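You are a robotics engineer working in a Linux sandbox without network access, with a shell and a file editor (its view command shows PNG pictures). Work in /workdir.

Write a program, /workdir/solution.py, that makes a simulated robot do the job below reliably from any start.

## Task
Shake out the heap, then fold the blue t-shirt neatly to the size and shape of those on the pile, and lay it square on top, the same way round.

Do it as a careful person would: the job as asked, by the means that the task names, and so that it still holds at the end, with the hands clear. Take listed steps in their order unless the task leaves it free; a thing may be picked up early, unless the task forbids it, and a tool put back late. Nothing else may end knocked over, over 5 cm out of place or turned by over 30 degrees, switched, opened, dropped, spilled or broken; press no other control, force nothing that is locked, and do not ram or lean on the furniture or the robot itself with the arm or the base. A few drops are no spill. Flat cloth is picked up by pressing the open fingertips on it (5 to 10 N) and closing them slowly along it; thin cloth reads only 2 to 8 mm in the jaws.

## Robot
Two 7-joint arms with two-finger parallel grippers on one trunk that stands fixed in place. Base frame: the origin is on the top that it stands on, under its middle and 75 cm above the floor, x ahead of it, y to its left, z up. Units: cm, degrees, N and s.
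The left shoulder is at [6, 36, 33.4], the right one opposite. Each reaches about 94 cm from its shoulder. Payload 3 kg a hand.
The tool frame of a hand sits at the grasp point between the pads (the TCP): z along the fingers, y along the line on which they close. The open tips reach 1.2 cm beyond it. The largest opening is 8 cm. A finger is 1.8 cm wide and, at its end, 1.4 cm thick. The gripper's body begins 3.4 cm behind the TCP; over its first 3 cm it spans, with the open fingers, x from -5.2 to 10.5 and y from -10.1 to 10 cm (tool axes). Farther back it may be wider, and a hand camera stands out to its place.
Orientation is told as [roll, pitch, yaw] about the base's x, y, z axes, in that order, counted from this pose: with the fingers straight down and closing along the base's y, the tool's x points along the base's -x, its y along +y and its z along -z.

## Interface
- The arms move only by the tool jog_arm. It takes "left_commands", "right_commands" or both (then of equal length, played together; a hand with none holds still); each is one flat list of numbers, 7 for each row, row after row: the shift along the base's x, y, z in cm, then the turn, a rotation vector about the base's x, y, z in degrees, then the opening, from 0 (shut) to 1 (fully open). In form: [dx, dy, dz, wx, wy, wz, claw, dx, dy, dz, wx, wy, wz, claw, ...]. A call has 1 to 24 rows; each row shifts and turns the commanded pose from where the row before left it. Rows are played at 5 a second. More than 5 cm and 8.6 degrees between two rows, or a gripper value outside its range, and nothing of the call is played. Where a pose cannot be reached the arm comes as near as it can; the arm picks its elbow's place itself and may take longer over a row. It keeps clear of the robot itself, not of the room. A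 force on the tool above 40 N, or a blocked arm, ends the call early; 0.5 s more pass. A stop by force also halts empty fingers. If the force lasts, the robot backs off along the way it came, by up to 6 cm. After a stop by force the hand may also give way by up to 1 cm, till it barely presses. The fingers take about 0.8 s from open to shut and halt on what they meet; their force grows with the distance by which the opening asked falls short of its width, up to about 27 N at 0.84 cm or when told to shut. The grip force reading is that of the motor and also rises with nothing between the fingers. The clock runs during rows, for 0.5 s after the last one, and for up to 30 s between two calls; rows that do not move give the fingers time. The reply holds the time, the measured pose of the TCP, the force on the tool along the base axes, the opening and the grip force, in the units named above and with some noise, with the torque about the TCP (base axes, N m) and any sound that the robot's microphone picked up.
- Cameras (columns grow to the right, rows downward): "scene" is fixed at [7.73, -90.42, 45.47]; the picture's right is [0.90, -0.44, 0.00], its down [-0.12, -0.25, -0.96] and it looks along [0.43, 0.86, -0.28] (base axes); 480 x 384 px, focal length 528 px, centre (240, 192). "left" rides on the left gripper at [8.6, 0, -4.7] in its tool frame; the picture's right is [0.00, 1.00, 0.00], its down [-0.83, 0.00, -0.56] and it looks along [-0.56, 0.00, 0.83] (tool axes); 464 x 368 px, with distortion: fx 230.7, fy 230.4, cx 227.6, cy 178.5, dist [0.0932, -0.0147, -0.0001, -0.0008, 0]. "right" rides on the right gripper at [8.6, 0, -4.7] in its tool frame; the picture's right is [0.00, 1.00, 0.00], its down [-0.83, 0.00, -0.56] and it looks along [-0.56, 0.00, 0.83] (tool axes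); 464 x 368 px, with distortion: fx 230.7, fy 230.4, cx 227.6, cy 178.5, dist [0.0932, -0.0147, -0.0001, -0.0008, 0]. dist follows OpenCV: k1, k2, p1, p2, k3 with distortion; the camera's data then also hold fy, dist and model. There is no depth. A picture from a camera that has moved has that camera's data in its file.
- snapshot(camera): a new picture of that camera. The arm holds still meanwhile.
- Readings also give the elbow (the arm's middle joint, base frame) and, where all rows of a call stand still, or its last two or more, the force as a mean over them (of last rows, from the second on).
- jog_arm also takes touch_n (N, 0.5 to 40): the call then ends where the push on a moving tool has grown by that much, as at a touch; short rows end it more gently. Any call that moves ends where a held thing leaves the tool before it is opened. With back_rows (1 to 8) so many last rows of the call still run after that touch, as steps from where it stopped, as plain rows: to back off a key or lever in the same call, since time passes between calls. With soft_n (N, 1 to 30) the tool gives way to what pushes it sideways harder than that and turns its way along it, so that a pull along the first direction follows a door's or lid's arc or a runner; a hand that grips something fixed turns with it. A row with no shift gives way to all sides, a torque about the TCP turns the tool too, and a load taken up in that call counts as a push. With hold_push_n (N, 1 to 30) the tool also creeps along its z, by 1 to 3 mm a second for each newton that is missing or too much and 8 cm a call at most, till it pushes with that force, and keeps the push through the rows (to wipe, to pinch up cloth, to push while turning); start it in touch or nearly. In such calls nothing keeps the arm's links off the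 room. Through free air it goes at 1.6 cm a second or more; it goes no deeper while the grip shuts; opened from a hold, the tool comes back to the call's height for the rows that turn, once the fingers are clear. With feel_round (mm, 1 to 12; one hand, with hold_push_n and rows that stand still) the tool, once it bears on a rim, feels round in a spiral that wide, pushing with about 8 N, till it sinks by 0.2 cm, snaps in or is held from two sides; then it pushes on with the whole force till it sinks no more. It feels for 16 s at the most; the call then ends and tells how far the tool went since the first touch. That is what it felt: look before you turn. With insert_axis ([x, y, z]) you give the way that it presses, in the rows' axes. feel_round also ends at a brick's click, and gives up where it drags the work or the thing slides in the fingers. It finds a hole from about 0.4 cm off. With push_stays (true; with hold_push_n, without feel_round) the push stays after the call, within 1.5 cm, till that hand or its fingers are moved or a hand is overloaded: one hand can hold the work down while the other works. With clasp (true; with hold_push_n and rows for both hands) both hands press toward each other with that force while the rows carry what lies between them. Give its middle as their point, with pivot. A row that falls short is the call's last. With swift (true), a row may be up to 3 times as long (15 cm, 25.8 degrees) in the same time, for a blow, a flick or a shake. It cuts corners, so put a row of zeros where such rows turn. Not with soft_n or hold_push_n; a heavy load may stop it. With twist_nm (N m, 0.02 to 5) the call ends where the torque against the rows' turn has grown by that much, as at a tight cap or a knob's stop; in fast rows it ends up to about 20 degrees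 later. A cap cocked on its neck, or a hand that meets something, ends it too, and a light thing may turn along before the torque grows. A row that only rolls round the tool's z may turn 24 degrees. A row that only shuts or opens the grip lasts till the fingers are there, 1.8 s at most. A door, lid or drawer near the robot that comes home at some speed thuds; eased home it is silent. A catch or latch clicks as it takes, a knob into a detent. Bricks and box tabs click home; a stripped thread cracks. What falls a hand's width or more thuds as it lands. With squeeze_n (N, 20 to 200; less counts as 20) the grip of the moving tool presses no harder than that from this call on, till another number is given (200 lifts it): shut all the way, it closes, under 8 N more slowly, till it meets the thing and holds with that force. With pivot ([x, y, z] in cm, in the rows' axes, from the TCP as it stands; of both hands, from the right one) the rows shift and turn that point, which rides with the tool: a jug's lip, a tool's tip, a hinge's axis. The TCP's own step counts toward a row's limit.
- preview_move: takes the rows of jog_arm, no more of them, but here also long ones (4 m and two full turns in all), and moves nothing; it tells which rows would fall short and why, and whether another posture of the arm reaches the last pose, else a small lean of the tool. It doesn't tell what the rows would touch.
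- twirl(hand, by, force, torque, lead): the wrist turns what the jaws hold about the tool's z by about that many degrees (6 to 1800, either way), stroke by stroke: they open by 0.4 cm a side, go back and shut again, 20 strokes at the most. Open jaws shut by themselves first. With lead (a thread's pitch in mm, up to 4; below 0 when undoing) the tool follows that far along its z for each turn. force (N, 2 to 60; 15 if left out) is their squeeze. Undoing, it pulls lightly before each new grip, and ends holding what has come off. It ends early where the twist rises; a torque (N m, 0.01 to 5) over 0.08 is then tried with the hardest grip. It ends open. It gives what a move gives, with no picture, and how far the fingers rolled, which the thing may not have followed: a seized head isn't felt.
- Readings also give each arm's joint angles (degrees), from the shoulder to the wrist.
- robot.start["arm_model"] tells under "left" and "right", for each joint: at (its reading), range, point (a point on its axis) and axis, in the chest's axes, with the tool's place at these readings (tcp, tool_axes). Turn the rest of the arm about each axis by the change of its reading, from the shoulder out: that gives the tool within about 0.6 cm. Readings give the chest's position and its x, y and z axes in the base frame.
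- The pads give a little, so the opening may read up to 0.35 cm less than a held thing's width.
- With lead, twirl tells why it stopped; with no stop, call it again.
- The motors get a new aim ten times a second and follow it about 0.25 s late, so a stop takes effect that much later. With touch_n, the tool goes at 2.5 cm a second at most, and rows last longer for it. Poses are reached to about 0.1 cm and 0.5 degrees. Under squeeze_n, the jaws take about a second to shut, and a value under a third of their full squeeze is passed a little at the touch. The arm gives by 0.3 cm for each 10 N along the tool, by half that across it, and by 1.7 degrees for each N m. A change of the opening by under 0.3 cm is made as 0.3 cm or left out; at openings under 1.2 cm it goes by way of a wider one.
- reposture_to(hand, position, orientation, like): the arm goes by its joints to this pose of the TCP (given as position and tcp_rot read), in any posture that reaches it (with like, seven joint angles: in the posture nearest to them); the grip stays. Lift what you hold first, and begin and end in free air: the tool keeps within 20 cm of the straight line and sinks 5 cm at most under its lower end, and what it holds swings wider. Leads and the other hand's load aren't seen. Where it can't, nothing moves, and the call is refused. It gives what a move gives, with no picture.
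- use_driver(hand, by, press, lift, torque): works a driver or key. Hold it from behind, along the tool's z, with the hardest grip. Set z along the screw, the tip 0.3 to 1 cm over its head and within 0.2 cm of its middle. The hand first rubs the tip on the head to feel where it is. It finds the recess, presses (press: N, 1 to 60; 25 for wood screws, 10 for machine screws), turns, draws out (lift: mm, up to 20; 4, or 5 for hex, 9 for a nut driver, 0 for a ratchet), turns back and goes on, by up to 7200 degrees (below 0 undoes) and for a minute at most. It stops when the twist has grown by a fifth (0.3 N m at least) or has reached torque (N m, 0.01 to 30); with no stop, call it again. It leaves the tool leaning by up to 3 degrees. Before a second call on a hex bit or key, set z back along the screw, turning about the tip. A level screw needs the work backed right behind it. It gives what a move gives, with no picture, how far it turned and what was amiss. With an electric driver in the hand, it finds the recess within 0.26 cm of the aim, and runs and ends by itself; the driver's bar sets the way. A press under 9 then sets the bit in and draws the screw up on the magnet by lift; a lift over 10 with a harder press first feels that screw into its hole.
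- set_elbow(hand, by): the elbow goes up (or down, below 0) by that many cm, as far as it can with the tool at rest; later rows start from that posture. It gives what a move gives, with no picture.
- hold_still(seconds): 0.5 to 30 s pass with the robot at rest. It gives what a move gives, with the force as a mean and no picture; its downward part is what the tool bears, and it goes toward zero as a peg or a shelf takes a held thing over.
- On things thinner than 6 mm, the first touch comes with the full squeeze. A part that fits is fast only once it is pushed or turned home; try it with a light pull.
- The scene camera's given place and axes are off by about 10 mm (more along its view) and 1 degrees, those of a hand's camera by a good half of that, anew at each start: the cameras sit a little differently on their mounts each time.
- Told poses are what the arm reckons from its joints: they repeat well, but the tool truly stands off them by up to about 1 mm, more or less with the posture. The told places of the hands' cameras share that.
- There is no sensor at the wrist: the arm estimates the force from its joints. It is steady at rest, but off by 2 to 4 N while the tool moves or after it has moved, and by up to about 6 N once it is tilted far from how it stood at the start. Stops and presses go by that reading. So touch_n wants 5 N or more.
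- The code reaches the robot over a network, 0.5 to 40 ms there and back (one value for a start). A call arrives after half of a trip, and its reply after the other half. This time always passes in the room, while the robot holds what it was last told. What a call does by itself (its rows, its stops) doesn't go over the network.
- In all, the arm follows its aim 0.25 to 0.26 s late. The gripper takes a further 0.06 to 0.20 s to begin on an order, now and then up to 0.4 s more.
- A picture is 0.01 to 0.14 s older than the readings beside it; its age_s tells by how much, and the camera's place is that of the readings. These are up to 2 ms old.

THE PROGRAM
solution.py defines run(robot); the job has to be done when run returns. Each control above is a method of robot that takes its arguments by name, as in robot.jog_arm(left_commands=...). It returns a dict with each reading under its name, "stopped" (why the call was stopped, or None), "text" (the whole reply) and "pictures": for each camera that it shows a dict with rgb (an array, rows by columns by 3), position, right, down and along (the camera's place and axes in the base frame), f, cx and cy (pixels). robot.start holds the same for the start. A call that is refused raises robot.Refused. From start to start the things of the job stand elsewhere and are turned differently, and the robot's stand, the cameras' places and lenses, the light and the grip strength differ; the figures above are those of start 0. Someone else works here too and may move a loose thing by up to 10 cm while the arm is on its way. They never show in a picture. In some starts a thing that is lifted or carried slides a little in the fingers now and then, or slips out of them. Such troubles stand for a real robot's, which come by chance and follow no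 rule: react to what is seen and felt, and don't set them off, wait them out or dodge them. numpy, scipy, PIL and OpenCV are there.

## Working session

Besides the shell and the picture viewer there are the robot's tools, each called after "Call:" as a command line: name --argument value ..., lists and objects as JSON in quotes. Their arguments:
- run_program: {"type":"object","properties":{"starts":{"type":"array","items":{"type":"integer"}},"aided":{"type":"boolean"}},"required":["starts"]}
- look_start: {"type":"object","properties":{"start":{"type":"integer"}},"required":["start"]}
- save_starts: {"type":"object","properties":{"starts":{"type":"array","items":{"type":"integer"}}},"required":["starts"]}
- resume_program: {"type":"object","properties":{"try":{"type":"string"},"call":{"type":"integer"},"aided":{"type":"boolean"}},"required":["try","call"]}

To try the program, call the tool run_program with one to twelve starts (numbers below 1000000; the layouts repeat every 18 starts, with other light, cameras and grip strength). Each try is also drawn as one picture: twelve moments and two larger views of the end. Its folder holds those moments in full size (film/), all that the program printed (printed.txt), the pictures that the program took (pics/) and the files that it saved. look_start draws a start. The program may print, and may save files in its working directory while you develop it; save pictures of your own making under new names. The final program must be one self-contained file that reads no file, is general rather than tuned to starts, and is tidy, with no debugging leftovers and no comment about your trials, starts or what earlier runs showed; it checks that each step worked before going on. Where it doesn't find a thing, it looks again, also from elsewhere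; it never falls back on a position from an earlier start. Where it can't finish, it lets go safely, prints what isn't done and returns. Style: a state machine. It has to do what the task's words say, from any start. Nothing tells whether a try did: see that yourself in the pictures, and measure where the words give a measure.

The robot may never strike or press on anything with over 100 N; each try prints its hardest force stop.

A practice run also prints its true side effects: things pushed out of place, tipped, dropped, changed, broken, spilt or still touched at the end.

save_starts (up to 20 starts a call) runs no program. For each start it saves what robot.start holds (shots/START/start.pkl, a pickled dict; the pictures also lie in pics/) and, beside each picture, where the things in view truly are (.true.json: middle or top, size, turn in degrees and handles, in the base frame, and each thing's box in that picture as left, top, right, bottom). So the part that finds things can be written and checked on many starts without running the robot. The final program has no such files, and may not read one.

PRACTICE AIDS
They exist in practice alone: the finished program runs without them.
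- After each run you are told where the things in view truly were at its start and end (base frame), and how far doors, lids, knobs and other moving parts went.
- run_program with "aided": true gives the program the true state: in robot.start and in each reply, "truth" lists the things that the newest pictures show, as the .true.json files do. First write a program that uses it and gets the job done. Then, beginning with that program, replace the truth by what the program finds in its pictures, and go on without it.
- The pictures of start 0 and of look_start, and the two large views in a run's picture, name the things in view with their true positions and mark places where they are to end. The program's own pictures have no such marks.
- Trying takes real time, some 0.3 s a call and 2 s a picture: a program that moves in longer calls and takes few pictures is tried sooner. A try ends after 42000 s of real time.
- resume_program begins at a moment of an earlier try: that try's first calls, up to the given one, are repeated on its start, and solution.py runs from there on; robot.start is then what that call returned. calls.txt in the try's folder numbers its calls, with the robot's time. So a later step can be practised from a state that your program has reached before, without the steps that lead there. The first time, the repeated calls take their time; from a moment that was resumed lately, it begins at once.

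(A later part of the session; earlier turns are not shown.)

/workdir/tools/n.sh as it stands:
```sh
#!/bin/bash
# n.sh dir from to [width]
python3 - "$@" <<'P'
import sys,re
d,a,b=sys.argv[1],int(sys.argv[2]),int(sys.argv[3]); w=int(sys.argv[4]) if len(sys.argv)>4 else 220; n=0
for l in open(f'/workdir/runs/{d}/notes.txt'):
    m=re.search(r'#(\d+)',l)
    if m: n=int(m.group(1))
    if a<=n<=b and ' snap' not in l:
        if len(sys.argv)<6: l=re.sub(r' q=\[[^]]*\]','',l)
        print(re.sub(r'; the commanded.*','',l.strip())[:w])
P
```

View /workdir/view/a.png

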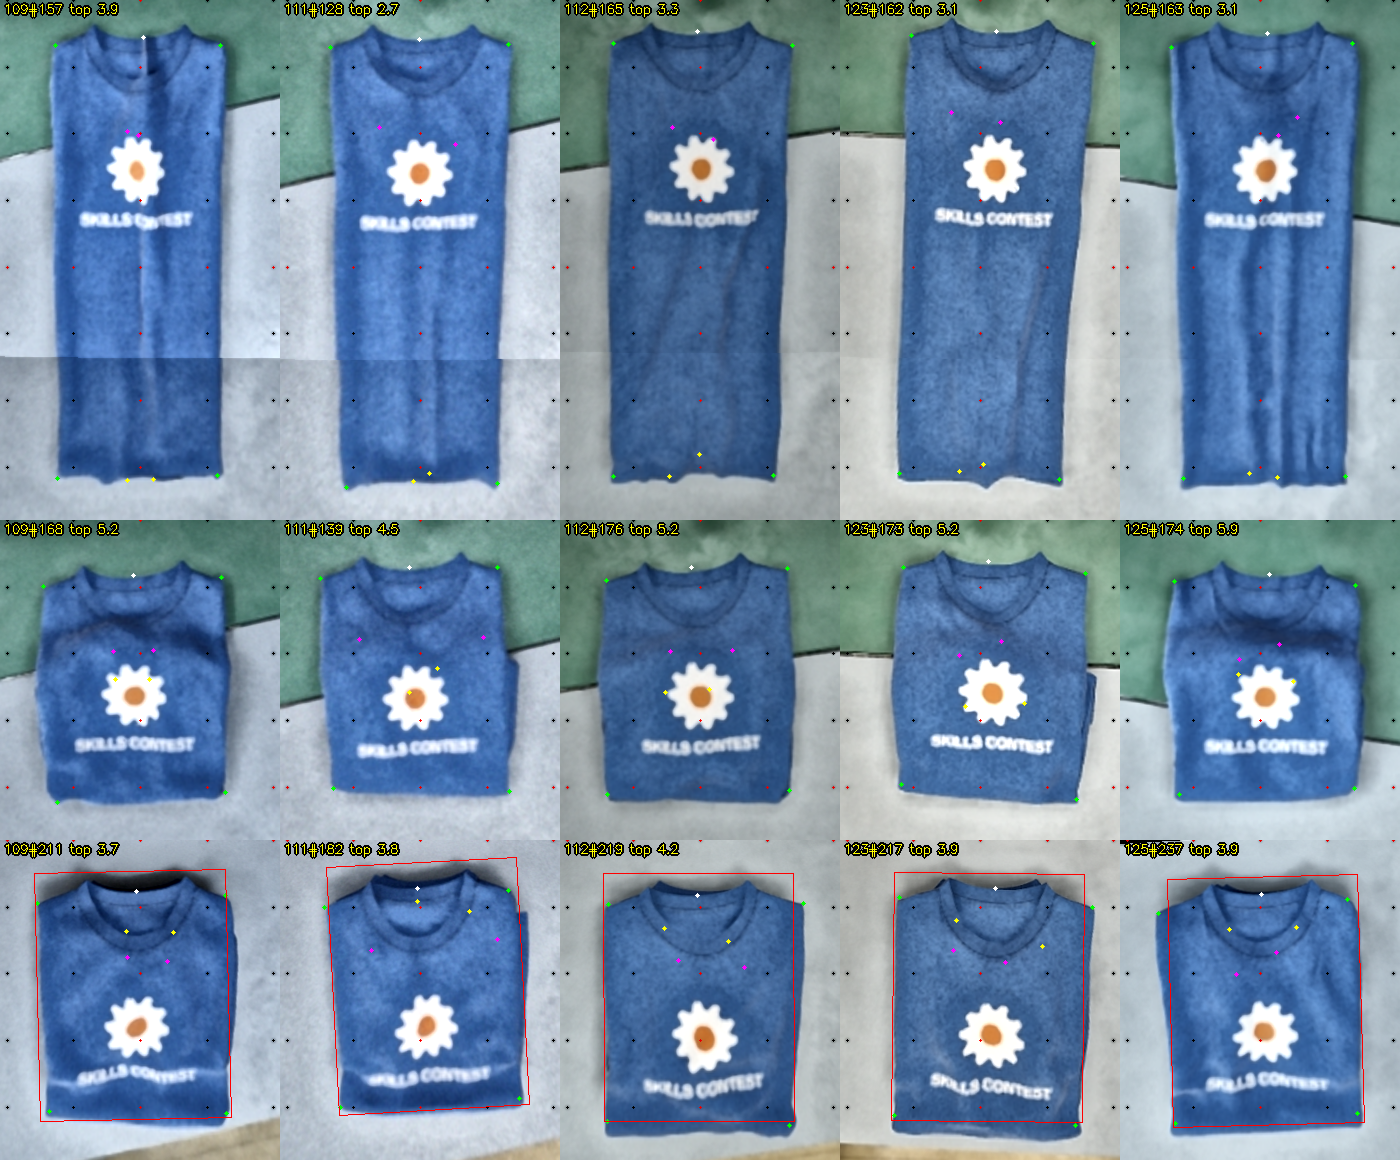

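View /workdir/view/b.png

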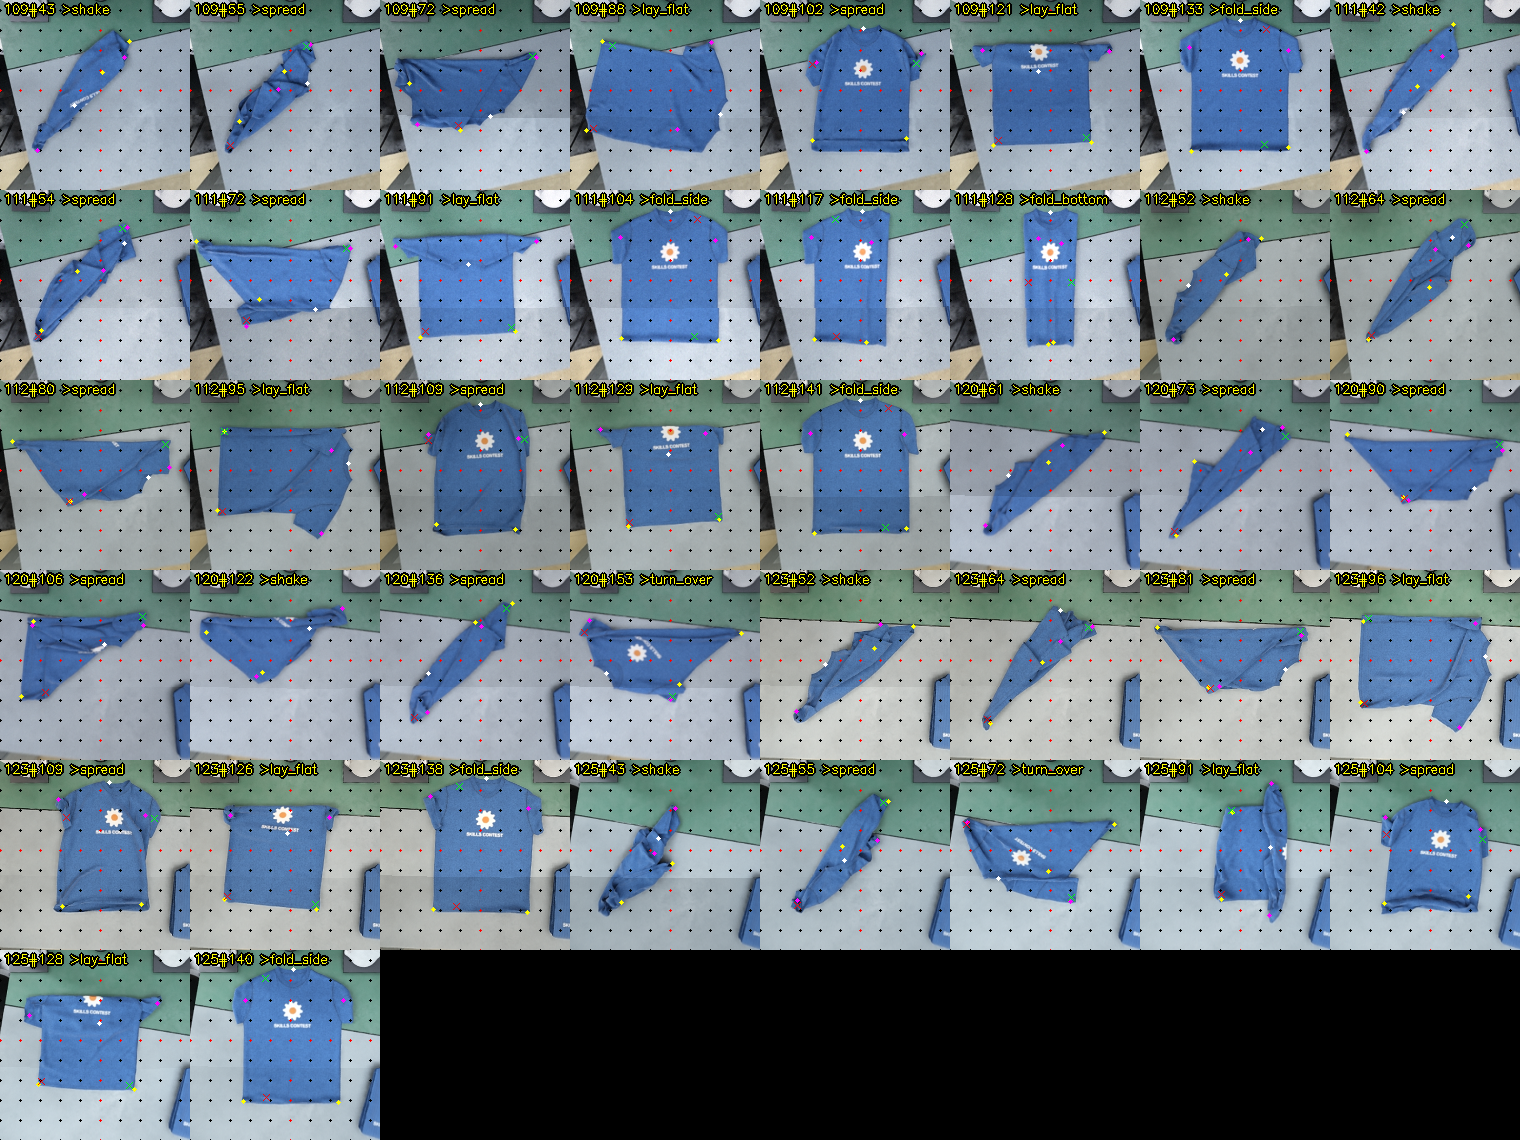

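```bash
cd /workdir; for s in 109 111 112 123 125; do echo == $s; sed -n '/STATE draw/,/STATE inspect/p' runs/031_start$s/notes.txt | grep -E "n=(10H|9H|4 |2[0-9]S|3 )" | sed 's/ q=\[[^]]*\]//g' | cut -c1-190; grep END runs/031_start$s/notes.txt | cut -c1-130; done; bash tools/n.sh 031_start125 240 250 220 q;  grep -E "PUSH|DRAG" runs/031_start125/notes.txt; bash tools/n.sh 031_start120 137 140 300 q;  bash tools/n.sh 031_start120 160 178 300 q
```

```text
== 109
  #202 jog n=3 dt=1.1 t=348 re=6 l[49.1,10.7,1.9][0,0,-89] F=[-1,-1,1] o=5.00 r[49.4,-12.5,1.9][0,0,91] F=[-2,0,1] o=4.98
  #203 jog n=10H dt=8.1 t=356 re=127 l[49.2,10.7,1.4][0,0,-89] F=[-1,-1,7] o=0.97 r[49.4,-12.4,1.3][0,0,91] F=[-1,0,7] o=0.84
  #205 jog n=4 dt=1.7 t=363 re=21 l[88.0,11.1,12.8][26,-8,-91] F=[1,-1,-1] o=4.54 r[88.5,-12.7,12.8][-27,-6,93] F=[0,2,2] o=4.51
END t=438 home=[(53.5, 65.9), 5.1] pile=[(55.3, 66.0), 7.0] size=(36.3, 27.6) zt=-0.77 mount=[[-0.23, 0.42, -0.37, -0.08, 0.51, 0.
== 111
  #173 jog n=3 dt=1.3 t=286 re=7 l[47.3,11.8,2.2][0,0,-86] F=[1,0,2] o=5.00 r[48.9,-11.2,2.2][0,0,94] F=[0,0,0] o=5.00
  #174 jog n=10H dt=3.7 t=290 re=55 l[47.4,11.8,1.6][0,0,-86] F=[2,1,7] o=0.95 r[49.0,-11.1,1.5][0,0,94] F=[0,2,7] o=0.68
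  #176 jog n=3 dt=1.7 t=297 re=24 l[86.3,13.7,12.3][17,-5,-88] F=[0,-1,0] o=4.46 r[87.6,-9.9,12.3][-24,-6,94] F=[-2,1,1] o=4.46
END t=390 home=[(52.0, 53.0), 12.3] pile=[(53.2, 52.8), 10.1] size=(36.3, 27.5) zt=-0.45 mount=[[-0.35, 0.67, 0.1, -0.3, -0.26, -0
== 112
  #210 jog n=3 dt=1.3 t=360 re=6 l[49.2,11.5,2.2][0,0,-89] F=[-1,2,0] o=4.99 r[49.6,-12.0,2.4][0,0,91] F=[-1,0,-3] o=5.02
  #211 jog n=10H dt=8.3 t=369 re=118 l[49.3,11.4,1.4][0,0,-89] F=[0,0,7] o=0.78 r[49.7,-12.0,1.6][0,0,91] F=[-1,0,7] o=0.78
  #213 jog n=4 dt=1.7 t=376 re=19 l[88.9,11.9,13.7][30,-8,-92] F=[3,3,0] o=4.52 r[89.0,-12.2,13.5][-30,-8,92] F=[-2,1,0] o=4.49
END t=441 home=[(56.5, 53.7), 24.6] pile=[(56.6, 53.1), 21.3] size=(36.4, 27.8) zt=-0.30 mount=[[-0.17, 0.3, 0.05, -0.12, -0.14, -
== 123
  #208 jog n=3 dt=1.8 t=353 re=13 l[49.1,13.4,2.1][0,0,-90] F=[0,0,0] o=4.96 r[49.0,-10.6,2.0][0,0,90] F=[0,0,1] o=4.99
  #209 jog n=10H dt=8.5 t=361 re=109 l[49.1,13.4,1.0][0,0,-90] F=[-1,0,7] o=0.68 r[49.2,-10.6,1.4][0,0,90] F=[-2,0,7] o=0.74
  #211 jog n=4 dt=1.8 t=368 re=21 l[89.5,13.3,13.6][30,-7,-93] F=[-2,1,-2] o=4.46 r[89.2,-11.3,13.5][-32,-9,92] F=[-2,0,1] o=4.53
END t=429 home=[(73.4, 41.1), -5.6] pile=[(74.2, 41.0), -5.4] size=(36.6, 28.1) zt=-0.63 mount=[[0.05, -0.19, -0.31, -0.43, -0.19,
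== 125
  #228 jog n=3 dt=1.9 t=386 re=13 l[49.2,13.1,1.8][0,0,-89] F=[0,0,0] o=4.99 r[49.5,-10.8,1.9][0,0,91] F=[-2,0,4] o=4.96
  #229 jog n=10H dt=7.9 t=394 re=104 l[49.3,13.0,1.3][0,0,-89] F=[-2,0,7] o=0.74 r[49.6,-10.8,1.4][0,0,91] F=[-2,-1,7] o=0.83
  #231 jog n=4 dt=2.1 t=401 re=23 l[88.8,13.4,13.3][27,-8,-90] F=[1,0,0] o=4.48 r[89.4,-11.0,13.5][-31,-8,94] F=[-2,3,-1] o=4.48
END t=453 home=[(79.4, 50.7), -13.7] pile=[(80.3, 50.6), -13.9] size=(36.4, 28.1) zt=-0.76 mount=[[-0.39, -0.19, -0.49, -0.64, 0.3
FLAW 1.04 [[(74.8, 0.3), 2.9], (36.7, 29.3), 0.9]
STATE return_pile after #240 t=410 grips={'left': (50.7, 11.7), 'right': (50.6, -10.5)} pile=[(74.1, 0.8), 1.5]
PUSH [(74.1, 0.8), 1.5] -> [(74.5, 22.3), -1.2] off 0.0
#241 jog n=5S dt=3.3 t=413 re=1 l[35.0,51.9,40.0][0,-1,-20] F=[1,2,0] o=8.00 q=[6,-48,-27,146,-20,79,-29] r[73.7,-17.5,14.1][0,-22,89] F=[-2,-1,2] o=7.97 q=[-1,39,15,94,18,45,-91]
#242 jog n=9 dt=2.3 t=416 re=7 r[73.7,-14.7,0.9][0,-22,89] F=[-3,-1,-1] o=7.97 q=[2,55,15,88,16,34,-92]
#243 jog n=8 dt=2.0 t=418 re=21 r[74.1,1.5,1.1][0,-22,89] F=[-2,-2,0] o=7.97 q=[17,65,14,70,13,37,-77] STOP stopped in row 8 (right hand): the force on the tool passed its limit at 40 N (the readings are from after the
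TROUBLE return_pile stopped in row 8 (right hand): the force on the tool passed its limit at 40 N (the readings are from after the stop)
STATE recover after #243 t=418 grips= pile=[(74.3, 11.5), -1.2]
STATE return_pile after #243 t=418 grips={'left': (50.7, 11.7), 'right': (50.6, -10.5)} pile=[(74.3, 11.5), -1.2]
PUSH [(74.3, 11.5), -1.2] -> [(75.2, 24.6), -3.9] off 0.0
#244 jog n=3S dt=1.6 t=419 re=15 l[35.0,52.0,40.0][0,0,-20] F=[2,0,0] o=8.00 q=[6,-48,-27,146,-20,79,-30] r[73.1,-6.9,14.0][0,-22,86] F=[-3,0,-1] o=7.97 q=[8,42,16,90,15,41,-78]
#245 jog n=9 dt=2.4 t=422 re=2 r[73.2,-3.9,0.9][0,-22,86] F=[-1,0,2] o=7.97 q=[12,59,14,81,15,33,-80]
#246 jog n=5 dt=1.5 t=423 re=9 r[74.0,9.2,1.0][0,-22,86] F=[-2,-2,-1] o=7.97 q=[25,74,12,52,11,43,-66]
#247 jog n=2 dt=1.0 t=424 re=5 r[74.0,6.2,1.0][0,-23,86] F=[-1,1,0] o=7.97 q=[21,69,13,62,12,39,-70]
#248 jog n=8S dt=3.1 t=427 re=2 l[39.0,24.8,59.0][0,24,0] F=[0,0,0] o=8.00 q=[12,-17,2,96,7,124,17] r[38.9,-44.9,40.0][0,0,20] F=[0,1,-1] o=7.97 q=[-7,-40,-7,145,-4,75,-31]
DRAG [(79.4, 50.7), -13.7] -> [(76.4, 45.5), -13.7]
PUSH [(77.1, 46.7), -15.4] -> [(76.0, 40.5), -5.3] off -6.8
PUSH [(77.7, 39.9), 1.4] -> [(77.0, 33.7), -9.3] off 4.5
PUSH [(76.5, 32.9), -7.4] -> [(73.5, 1.6), -1.3] off -1.1
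PUSH [(74.1, 0.8), 1.5] -> [(74.5, 22.3), -1.2] off 0.0
PUSH [(74.3, 11.5), -1.2] -> [(75.2, 24.6), -3.9] off 0.0
PUSH [(75.5, 24.6), -3.4] -> [(79.7, 50.7), -13.8] off 1.5
#137 jog n=7S dt=3.8 t=241 re=1 l[23.9,12.7,11.8][3,11,-39] F=[-2,2,-1] o=5.00 q=[46,-11,8,168,3,34,11] r[78.7,-32.9,11.7][0,0,140] F=[-2,-1,-1] o=4.96 q=[15,48,-17,81,16,53,-146]
#138 jog n=3 dt=1.2 t=242 re=4 l[23.7,12.9,1.7][2,11,-40] F=[-1,0,0] o=5.00 q=[46,14,4,165,-8,12,18] r[78.8,-32.9,1.6][0,0,141] F=[-1,-1,1] o=4.96 q=[14,59,-15,77,18,46,-147]
#139 jog n=9H dt=8.4 t=250 re=93 l[23.6,12.9,0.8][2,10,-40] F=[-4,2,11] o=0.61 q=[46,17,4,165,-8,9,18] r[78.8,-32.9,0.5][0,0,141] F=[0,0,0] o=0.36 q=[14,60,-14,77,18,46,-147] STOP stopped in row 9 (left hand): the force on the tool passed its limit at 51 N (the readings are from after the
#140 jog n=4 dt=1.3 t=252 re=17 l[23.6,13.0,1.0][2,10,-40] F=[-1,0,0] o=0.61 q=[45,16,5,165,-8,10,18] r[78.7,-32.9,0.8][0,0,141] F=[0,0,-1] o=0.36 q=[14,59,-14,77,18,46,-147]
#160 jog n=1 dt=1.4 t=286 re=14 l[60.0,25.2,58.9][0,0,-90] F=[-2,-1,0] o=0.46 q=[13,3,-2,77,0,100,-79] r[60.0,-35.1,59.0][0,0,66] F=[0,1,-1] o=0.42 q=[20,1,-20,79,0,100,-65]
#161 jog n=1 dt=0.8 t=286 re=6 l[60.0,26.4,58.9][0,0,-90] F=[-2,-1,-1] o=0.46 q=[12,2,-2,78,0,100,-80] r[60.0,-36.4,59.0][0,0,66] F=[-1,2,-1] o=0.42 q=[20,1,-20,79,0,100,-66]
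#162 jog n=1 dt=0.7 t=287 re=7 l[60.0,27.7,58.9][0,0,-90] F=[-1,-2,-1] o=0.46 q=[12,2,-3,78,0,100,-82] r[60.0,-37.6,59.0][0,0,66] F=[-1,3,-1] o=0.42 q=[19,1,-21,79,0,100,-68]
#163 jog n=1 dt=0.7 t=288 re=6 l[60.0,28.3,58.9][0,0,-90] F=[0,-2,-1] o=0.46 q=[11,2,-3,78,0,100,-82] r[60.0,-38.3,59.1][0,0,66] F=[-1,3,-2] o=0.42 q=[18,1,-21,78,0,100,-68]
#164 jog n=1 dt=0.7 t=289 re=6 l[59.9,28.9,58.9][0,0,-90] F=[-1,-4,0] o=0.46 q=[11,1,-4,79,0,100,-83] r[60.0,-38.9,59.1][0,0,66] F=[-1,4,-2] o=0.42 q=[18,1,-21,78,1,100,-69]
#165 jog n=22S dt=7.5 t=296 re=69 l[78.6,16.2,14.8][0,0,-180] F=[-1,0,-1] o=0.44 q=[-23,73,69,68,-66,78,-140] r[21.5,15.8,12.4][0,0,-25] F=[-2,-1,1] o=0.41 q=[-43,-40,116,126,52,48,64] SHORT oached as far as the arm can: row 21 (row 21: the arm would meet the other arm; short by 2.2 cm and 0.0 degre
#166 jog n=3 dt=1.8 t=298 re=15 l[78.6,16.2,20.7][0,0,180] F=[-1,0,0] o=5.02 q=[-22,68,71,67,-63,82,-141] r[21.5,15.8,18.5][0,0,-25] F=[0,0,0] o=5.03 q=[-36,-35,106,126,45,53,68]
STATE assess after #166 t=298 grips= pile=[(77.5, 50.0), 5.5]
#167 jog n=10S dt=2.8 t=301 re=2 l[39.0,3.0,59.0][0,24,0] F=[0,0,1] o=8.01 q=[-46,6,89,79,12,118,48] r[39.0,-45.0,39.9][0,0,20] F=[-1,0,-1] o=7.74 q=[-14,-40,-1,145,-1,75,-34]
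#168 rep n=0 dt=3.2 t=304 re=2 l[39.0,3.0,59.0][0,24,0] F=[-1,0,0] o=8.01 q=[14,1,24,78,16,120,44]
#171 jog n=2S dt=2.0 t=306 re=1 l[47.0,3.0,58.1][0,-4,0] F=[-2,0,-1] o=8.01 q=[14,-5,24,88,0,94,38] r[39.0,-45.0,40.0][0,0,20] F=[0,1,-1] o=7.74 q=[-14,-40,-1,145,-1,74,-34]
STATE lay_flat after #173 t=306 grips={'left': (34.4, -9.3), 'right': (76.2, -13.1)} pile=[(77.5, 50.0), 5.5]
#174 jog n=8S dt=3.4 t=309 re=1 l[34.3,-9.3,11.3][0,0,-5] F=[-1,-1,1] o=4.00 q=[28,21,29,130,-19,32,66] r[76.1,-13.1,11.2][0,0,175] F=[-1,-1,-1] o=4.01 q=[9,50,12,77,-11,55,-151]
#175 jog n=3 dt=1.3 t=311 re=6 l[34.4,-9.4,1.2][0,0,-5] F=[-2,1,1] o=4.00 q=[36,35,19,126,-29,22,73] r[76.2,-13.1,1.2][0,0,175] F=[-1,0,0] o=4.01 q=[10,60,11,73,-13,47,-150]
#176 jog n=8H dt=7.5 t=318 re=77 l[34.4,-9.4,1.0][0,0,-5] F=[-1,1,7] o=0.75 q=[36,36,18,126,-30,22,74] r[76.4,-13.0,0.8][0,0,175] F=[0,-2,7] o=0.71 q=[10,61,11,73,-14,47,-150]
#177 jog n=11S dt=1.3 t=319 re=12 l[34.0,1.3,17.9][0,0,-27] F=[-1,1,0] o=0.00 q=[10,-3,41,147,3,36,22] r[71.3,-17.8,17.8][0,0,153] F=[-1,-1,-2] o=0.58 q=[6,33,11,96,-8,52,-133] STOP stopped in row 3 (left hand): the held thing left the tool
TROUBLE lay_flat stopped in row 3 (left hand): the held thing left the tool
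STATE recover after #177 t=319 grips= pile=[(77.5, 50.0), 5.5]
#178 jog n=3 dt=1.1 t=320 re=10 r[71.3,-17.9,7.3][0,0,153] F=[0,-1,0] o=0.58 q=[6,43,10,96,-10,42,-132]
```

```bash
cd /workdir && ls . s tools && wc -l s/*.py && cat s/1_arms.py
```

```text
.:
__pycache__
pics
runs
s
shots
solution.py
src
start0
tools
view

s:
1_arms.py
2_vision.py
3_pile.py
4_job.py
core.py
coredev.py
dev.py
t1.py
t2.py

tools:
dry.py
ed.py
ends.py
fit.py
flat.py
folds.py
lg.py
mk.py
mock.py
mont.py
n.sh
o.py
oldhem.py
orth.py
redo.py
route.py
seq.py
show.py
smoke.py
states.py
t1.py
t2.py
z.py
   346 s/1_arms.py
   310 s/2_vision.py
   134 s/3_pile.py
   500 s/4_job.py
  1290 s/core.py
  1371 s/coredev.py
    81 s/dev.py
    22 s/t1.py
    12 s/t2.py
  4066 total
"""Shake out a heaped t-shirt, fold it like those on the pile and lay it square on top.

The job is a state machine (class Job). The shirt is shaken out, spread by two corners until its
hem lies free, and laid face up by the hem. Its sides and then its lower half are folded under.
Both hands are needed to move the folded shirt, so the pile is slid to where both reach it, the
shirt is drawn onto it, and the pile is slid back to its place. The left hand's camera checks every
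step, and what it shows decides the next one.

Units are cm, degrees and N. Points and directions in the table's plane are complex numbers x + iy.
"""
import itertools
import math
from collections import Counter, namedtuple

import cv2
import numpy as np
from scipy import ndimage, optimize
from scipy.spatial.transform import Rotation

# The robot
HANDS = ("left", "right")
OTHER = {"left": "right", "right": "left"}
SIDE = {"left": 1, "right": -1}
SHOULDER = {"left": 6 + 36j, "right": 6 - 36j}
SHOULDER_Z = 33.4
HAND_LENGTH = 20.7             # from the wrist to the grasp point
WRIST_OFFSET = 8.8             # from the wrist to the tool's axis
WRIST_SPAN = (26.0, 69.5)      # how near to its shoulder and how far from it a wrist may be
FINGERTIP = 1.2                # beyond the grasp point
WIDE = 8.0                     # the largest opening
REST = {"left": 35 + 52j, "right": 39 - 45j}

# The shirt
SHIRT_LENGTH = 67.5            # from the collar's tips to the hem
HEM_WIDTH = 48.0
EMBLEM_DROP = 21.7             # from the collar's tips to the middle of the emblem
PILE_HEIGHT = 3.9
FOLDED_HEIGHT = 2.6
ROUNDING = 0.7 + 0.8j           # what the rounded edges of a folded shirt add to the size of its top

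# How far inward and how high a fold's line is lifted, so that what lies beyond it comes under
HEM_LIFT = (22, 14)
SLEEVE_LIFT = (23, 17)
BOTTOM_LIFT = (34, 29)
TAPER = 1.3                    # how much more of each side goes under at the hem than at the shoulder

# Where both arms can work together
WORK_AREA = (10 - 48j, 10 + 35j, 48 + 35j, 62 + 31j, 86 + 30j, 86 - 48j)
SPREAD_Y = -5.0


class Trouble(Exception):
    """A step went wrong; letting go and looking again may mend it."""


class GiveUp(Exception):
    """The job cannot be finished."""


# ---------------------------------------------------------------------------------- geometry

def unit(vector):
    return vector / np.maximum(np.abs(vector), 1e-9)


def heading(vector):
    return np.degrees(np.angle(vector))


def toward(degrees):
    return np.exp(1j * np.radians(degrees))


def wrap(degrees, period=360.0):
    return (degrees + period / 2) % period - period / 2


def azimuth(hand, spot):
    return heading(spot - SHOULDER[hand])


def overreach(hand, spot, z, lean):
    """By how much the wrist would be too near or too far, with the fingers leaning so."""
    tilt = np.radians(np.abs(lean))
    level, upright = unit(lean) * np.sin(tilt), -np.cos(tilt)
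    out = spot - SHOULDER[hand] - HAND_LENGTH * level
    up = z - SHOULDER_Z - HAND_LENGTH * upright
    along = np.real(out * np.conj(level)) + up * upright
    across = np.sqrt(np.maximum(np.abs(out) ** 2 + up ** 2 - along ** 2, 0))
    span = np.hypot(along, across - WRIST_OFFSET)
    return np.maximum(0, np.maximum(WRIST_SPAN[0] - span, span - WRIST_SPAN[1]))


def least_lean(hand, spot, z, floor=0.0):
    """The smallest lean that reaches the spot and keeps the gripper's body above the floor."""
    limit = int(min(90, 20 + 5 * max(0, z - floor - 2)))
    leans = unit(spot - SHOULDER[hand]) * np.array(sorted(range(-min(limit, 40), limit + 1), key=abs))
    return leans[np.argmin(overreach(hand, spot, z, leans))]


def reaches(hand, spot):
    return overreach(hand, spot, 2, least_lean(hand, spot, 2)) < 1.2


def pose(hand, spot, z, yaw, opening, lean=None):
    """A hand's pose: x, y, z, yaw, the fingers' lean toward x and y, and the opening."""
    lean = least_lean(hand, spot, z) if lean is None else complex(lean)
    return np.array([spot.real, spot.imag, z, yaw, lean.real, lean.imag, opening])


def raised(hand_pose, by):
    return hand_pose + [0, 0, by, 0, 0, 0, 0]


def jaw_yaw(hand, spot, crease):
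    """The easier of the two yaws at which the jaws close across this direction."""
    easiest = azimuth(hand, spot) - 20 * SIDE[hand]
    return easiest + wrap(heading(crease) - easiest, 180)


def attitude(hand_pose):
    _, _, _, yaw, lean_x, lean_y, _ = hand_pose
    return (Rotation.from_rotvec([lean_y, -lean_x, 0], degrees=True)
            * Rotation.from_euler("z", yaw, degrees=True))


def share_out(first, second, preferred=bool):
    """Which hand takes which of two spots, or None where they cannot be held together."""
    ways = [{"left": left, "right": right}
            for left, right in sorted([(first, second), (second, first)], key=lambda pair: -pair[0].imag)
            if left.imag - right.imag > -11 and abs(left - right) > 20
            and reaches("left", left) and reaches("right", right)]
    return max(ways, key=preferred, default=None)


# -------------------------------------------------------------------------------------- arms

class Arms:
    """Moves both hands through poses and handles cloth with them."""

    def __init__(self, robot):
        self.robot = robot
        self.table_z = 0.0
        self.at = {}
        for hand in HANDS:
            spot = complex(*robot.start[hand + "_position"][:2])
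            yaw = azimuth(hand, spot) + SIDE[hand] * robot.start[hand + "_joint angles"][6]
            self.at[hand] = pose(hand, spot, 0, yaw, robot.start[hand + "_opening"])
        self.read(robot.start)

    def read(self, reply):
        self.reply = reply
        for hand, now in self.at.items():
            turn = Rotation.from_euler("xyz", reply[hand + "_tcp_rot"], degrees=True)
            x, y, z = turn.apply([0, 0, -1])
            lean = unit(complex(x, y)) * math.degrees(math.acos(np.clip(-z, -1, 1)))
            upright = Rotation.from_rotvec([-lean.imag, lean.real, 0], degrees=True) * turn
            yaw = now[3] + wrap(upright.as_rotvec(degrees=True)[2] - now[3])
            self.at[hand] = np.array([*reply[hand + "_position"], yaw, lean.real, lean.imag, now[6]])

    def spot(self, hand):
        return complex(*self.at[hand][:2])

    def height(self, hand):
        return self.at[hand][2] - self.table_z

    def holds(self, hand):
        return self.at[hand][6] == 0 and self.reply[hand + "_opening"] > 0.1

    def line(self):
        """The middle, heading and length of the line from the right hand to the left one."""
        left, right = self.spot("left"), self.spot("right")
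        return (left + right) / 2, 90 + wrap(heading(left - right) - 90), abs(left - right)

    def shifted(self, hand, by=0j, up=0.0, opening=None):
        goal = self.at[hand] + [by.real, by.imag, up, 0, 0, 0, 0]
        if opening is not None:
            goal[6] = opening
        return goal

    def play(self, tracks, **options):
        """Plays one pose a row for each hand; returns the hands that fell short."""
        for first in range(0, len(next(iter(tracks.values()))), 24):
            commands = {}
            for hand, track in tracks.items():
                rows = commands[hand + "_commands"] = []
                for goal in track[first:first + 24]:
                    shift = goal[:3] - self.at[hand][:3]
                    turn = (attitude(goal) * attitude(self.at[hand]).inv()).as_rotvec(degrees=True)
                    size = max(np.linalg.norm(shift) / 4.99, np.linalg.norm(turn) / 8.59)
                    if size > 1:
                        commands["swift"] = True
                    rows += (np.append(shift, turn) / max(1, size / 3)).tolist()
                    rows.append(float(np.clip(goal[6] / WIDE, 0, 1)))
                    self.at[hand] = goal
            try:
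                self.read(self.robot.jog_arm(**commands, **options))
            except self.robot.Refused as refusal:
                self.read(self.reply)
                raise Trouble(f"a move was refused: {refusal}") from refusal
            if self.reply["stopped"] and "touch_n" not in options:
                raise Trouble(self.reply["stopped"])
        return [hand for hand, track in tracks.items()
                if abs(self.spot(hand) - complex(*track[-1][:2])) > 2
                or np.linalg.norm((self.at[hand] - track[-1])[3:6]) > 12]

    def move(self, *legs, **options):
        """Goes straight from leg to leg. A leg gives poses by hand, and a step or a number of rows."""
        tracks = {hand: [self.at[hand]] for hand in HANDS if any(hand in leg for leg in legs)}
        for leg in legs:
            ways = {hand: leg.get(hand, track[-1]) - track[-1] for hand, track in tracks.items()}
            rows = math.ceil(max(leg.get("rows", 1),
                                 *(np.linalg.norm(way[:3]) / leg.get("step", 12) for way in ways.values()),
                                 *(np.linalg.norm(way[3:6]) / 20 for way in ways.values())))
            for hand, track in tracks.items():
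                track += [track[-1] + ways[hand] * (row + 1) / rows for row in range(rows)]
        return self.play({hand: track[1:] for hand, track in tracks.items()}, **options)

    def travel(self, **goals):
        """Takes empty hands through free air, by another posture where the straight way fails."""
        low = {hand: self.shifted(hand, up=14 - self.height(hand)) for hand in goals if self.height(hand) < 12}
        short = self.move(low, goals) if low else self.move(goals)
        for hand, goal in goals.items():
            _, raise_angle, roll = self.reply[hand + "_joint angles"][:3]
            twisted = abs(roll) > 70 or goal[2] > 30 and abs(roll * math.sin(math.radians(raise_angle))) > 22
            if hand in short or twisted:
                self.reposture(hand, goal, needed=hand in short)

    def reposture(self, hand, goal, needed):
        facing = azimuth(hand, complex(*goal[:2]))
        elbow_up = [-SIDE[hand] * facing, 10, 0, 110, 0, 60, SIDE[hand] * (goal[3] - facing)]
        try:
            reply = self.robot.reposture_to(hand=hand, position=goal[:3].tolist(),
                                            orientation=attitude(goal).as_euler("xyz", degrees=True).tolist(),
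                                            like=[float(angle) for angle in elbow_up])
        except self.robot.Refused as refusal:
            if needed:
                raise Trouble(f"the {hand} hand cannot get there: {refusal}") from refusal
        else:
            self.at[hand] = goal
            self.read(reply)

    def rest(self, hand):
        return pose(hand, REST[hand], 40, -20 * SIDE[hand], WIDE)

    def feel_table(self, spot):
        self.travel(left=pose("left", spot, 12, 0, WIDE))
        self.move({"left": pose("left", spot, 2.8, 0, WIDE), "step": 2.5})
        self.move({"left": self.shifted("left", up=-4), "step": 0.2}, touch_n=6)
        if not self.reply["stopped"]:
            raise Trouble("the table was not felt")
        self.table_z = self.at["left"][2] - FINGERTIP

    def pinch(self, grips, opening=4.0, thickness=0.8):
        """Presses the open fingertips on the cloth and closes them. grips: (spot, yaw) by hand.

        A hand that has to lean is turned so that both its fingertips still meet the table together.
        """
        down = {}
        for hand, (spot, yaw) in grips.items():
            lean, facing = least_lean(hand, spot, 2), azimuth(hand, spot)
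            turn = np.clip(yaw - facing, -160, 160)
            if abs(turn) < 140 and abs(lean * math.sin(math.radians(turn))) > 4:
                turn = math.copysign(math.degrees(math.asin(4 / abs(lean))), turn)
            z = self.table_z + FINGERTIP + thickness + 0.02 * abs(lean)
            down[hand] = pose(hand, spot, z, facing + turn, opening, lean)
        self.travel(**{hand: raised(down[hand], 10) if hand in grips else self.rest(hand) for hand in HANDS})
        self.move({**{hand: raised(goal, 2) for hand, goal in down.items()}, "step": 4.5}, {**down, "step": 2.1})
        closing = [{hand: self.shifted(hand, opening=width) for hand in grips} for width in (0.7 * opening, 1.5, 0)]
        try:
            self.move({**{hand: self.shifted(hand) for hand in grips}, "rows": 2 + 3 * thickness}, *closing,
                      hold_push_n=7)
        except Trouble:
            self.move({hand: self.shifted(hand, up=0.3, opening=0) for hand in grips}, {"rows": 3})
        self.check_hold(grips)

    def pinch_pair(self, spots, **how):
        """Pinches two spots so that both creases lie along the line between them."""
        course = 90 + wrap(heading(spots["left"] - spots["right"]) - 90)
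        self.pinch({"left": (spots["left"], course - 180), "right": (spots["right"], course)}, **how)

    def check_hold(self, hands):
        for hand in hands:
            if not self.holds(hand):
                raise Trouble(f"the {hand} hand holds no cloth")

    def sweep(self, ways, floor=0.0):
        """Takes held cloth through one (spot, height, yaw) a row, leaning the hands as they need."""
        tracks = {}
        for hand, way in ways.items():
            lean = complex(*self.at[hand][4:6])
            tracks[hand] = []
            for spot, height, yaw in way:
                z = self.table_z + height
                change = least_lean(hand, spot, z, self.table_z + floor) - lean
                lean += unit(change) * min(abs(change), 16)
                tracks[hand].append(pose(hand, spot, z, yaw, 0, lean))
        self.play(tracks)
        self.check_hold(ways)

    def lead(self, stops, steps):
        """Leads each holding hand straight through its (spot, height) stops, at one step a leg."""
        ways = {hand: [(self.spot(hand), self.height(hand), self.at[hand][3])] for hand in stops}
        for leg, step in enumerate(steps):
            moves = {hand: (stops[hand][leg][0] - way[-1][0], stops[hand][leg][1] - way[-1][1])
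                     for hand, way in ways.items()}
            rows = max(1, *(math.ceil(math.hypot(abs(by), up) / step) for by, up in moves.values()))
            for hand, (by, up) in moves.items():
                spot, height, yaw = ways[hand][-1]
                ways[hand] += [(spot + by * part, height + up * part, yaw)
                               for part in np.arange(1, rows + 1) / rows]
        self.sweep({hand: way[1:] for hand, way in ways.items()})

    def carry(self, *stops, floor=0.0):
        """Carries the line between both hands through (middle, heading, length, height, step) stops."""
        now = np.array([*self.line(), (self.height("left") + self.height("right")) / 2])
        twist = {hand: self.at[hand][3] - now[1].real for hand in HANDS}
        ways = {hand: [] for hand in HANDS}
        for *goal, step in stops:
            change = np.abs(goal - now)
            farthest = math.hypot(change[0], change[3]) + (change[2] + math.radians(change[1]) * goal[2]) / 2
            for middle, *rest in np.linspace(now, goal, max(1, math.ceil(farthest / step)) + 1)[1:]:
                course, length, height = np.real(rest)
                for hand in HANDS:
                    ways[hand].append((middle + SIDE[hand] * toward(course) * length / 2, height, course + twist[hand]))
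            now = np.array(goal)
        self.sweep(ways, floor)

    def tension(self):
        pull = np.subtract(self.reply["right_force"], self.reply["left_force"]) / 2
        return (complex(*pull[:2]) / toward(self.line()[1])).real

    def tauten(self, longest):
        """Parts the hands until the cloth between them pulls; returns a length just short of that."""
        while self.tension() < 3 and self.line()[2] < longest:
            apart = toward(self.line()[1]) * (1.3 if self.tension() < 1.5 else 0.7)
            if self.move({hand: self.shifted(hand, SIDE[hand] * apart) for hand in HANDS}):
                break
            longest -= 0.1
        return self.line()[2] - 1 - min(self.tension(), 15) / 6

    def release(self, opening=3.5):
        shut = [hand for hand in HANDS if self.at[hand][6] < 1]
        if shut:
            self.move({hand: self.shifted(hand, opening=opening) for hand in shut},
                      {**{hand: self.shifted(hand, up=6, opening=opening) for hand in shut}, "step": 3})
```

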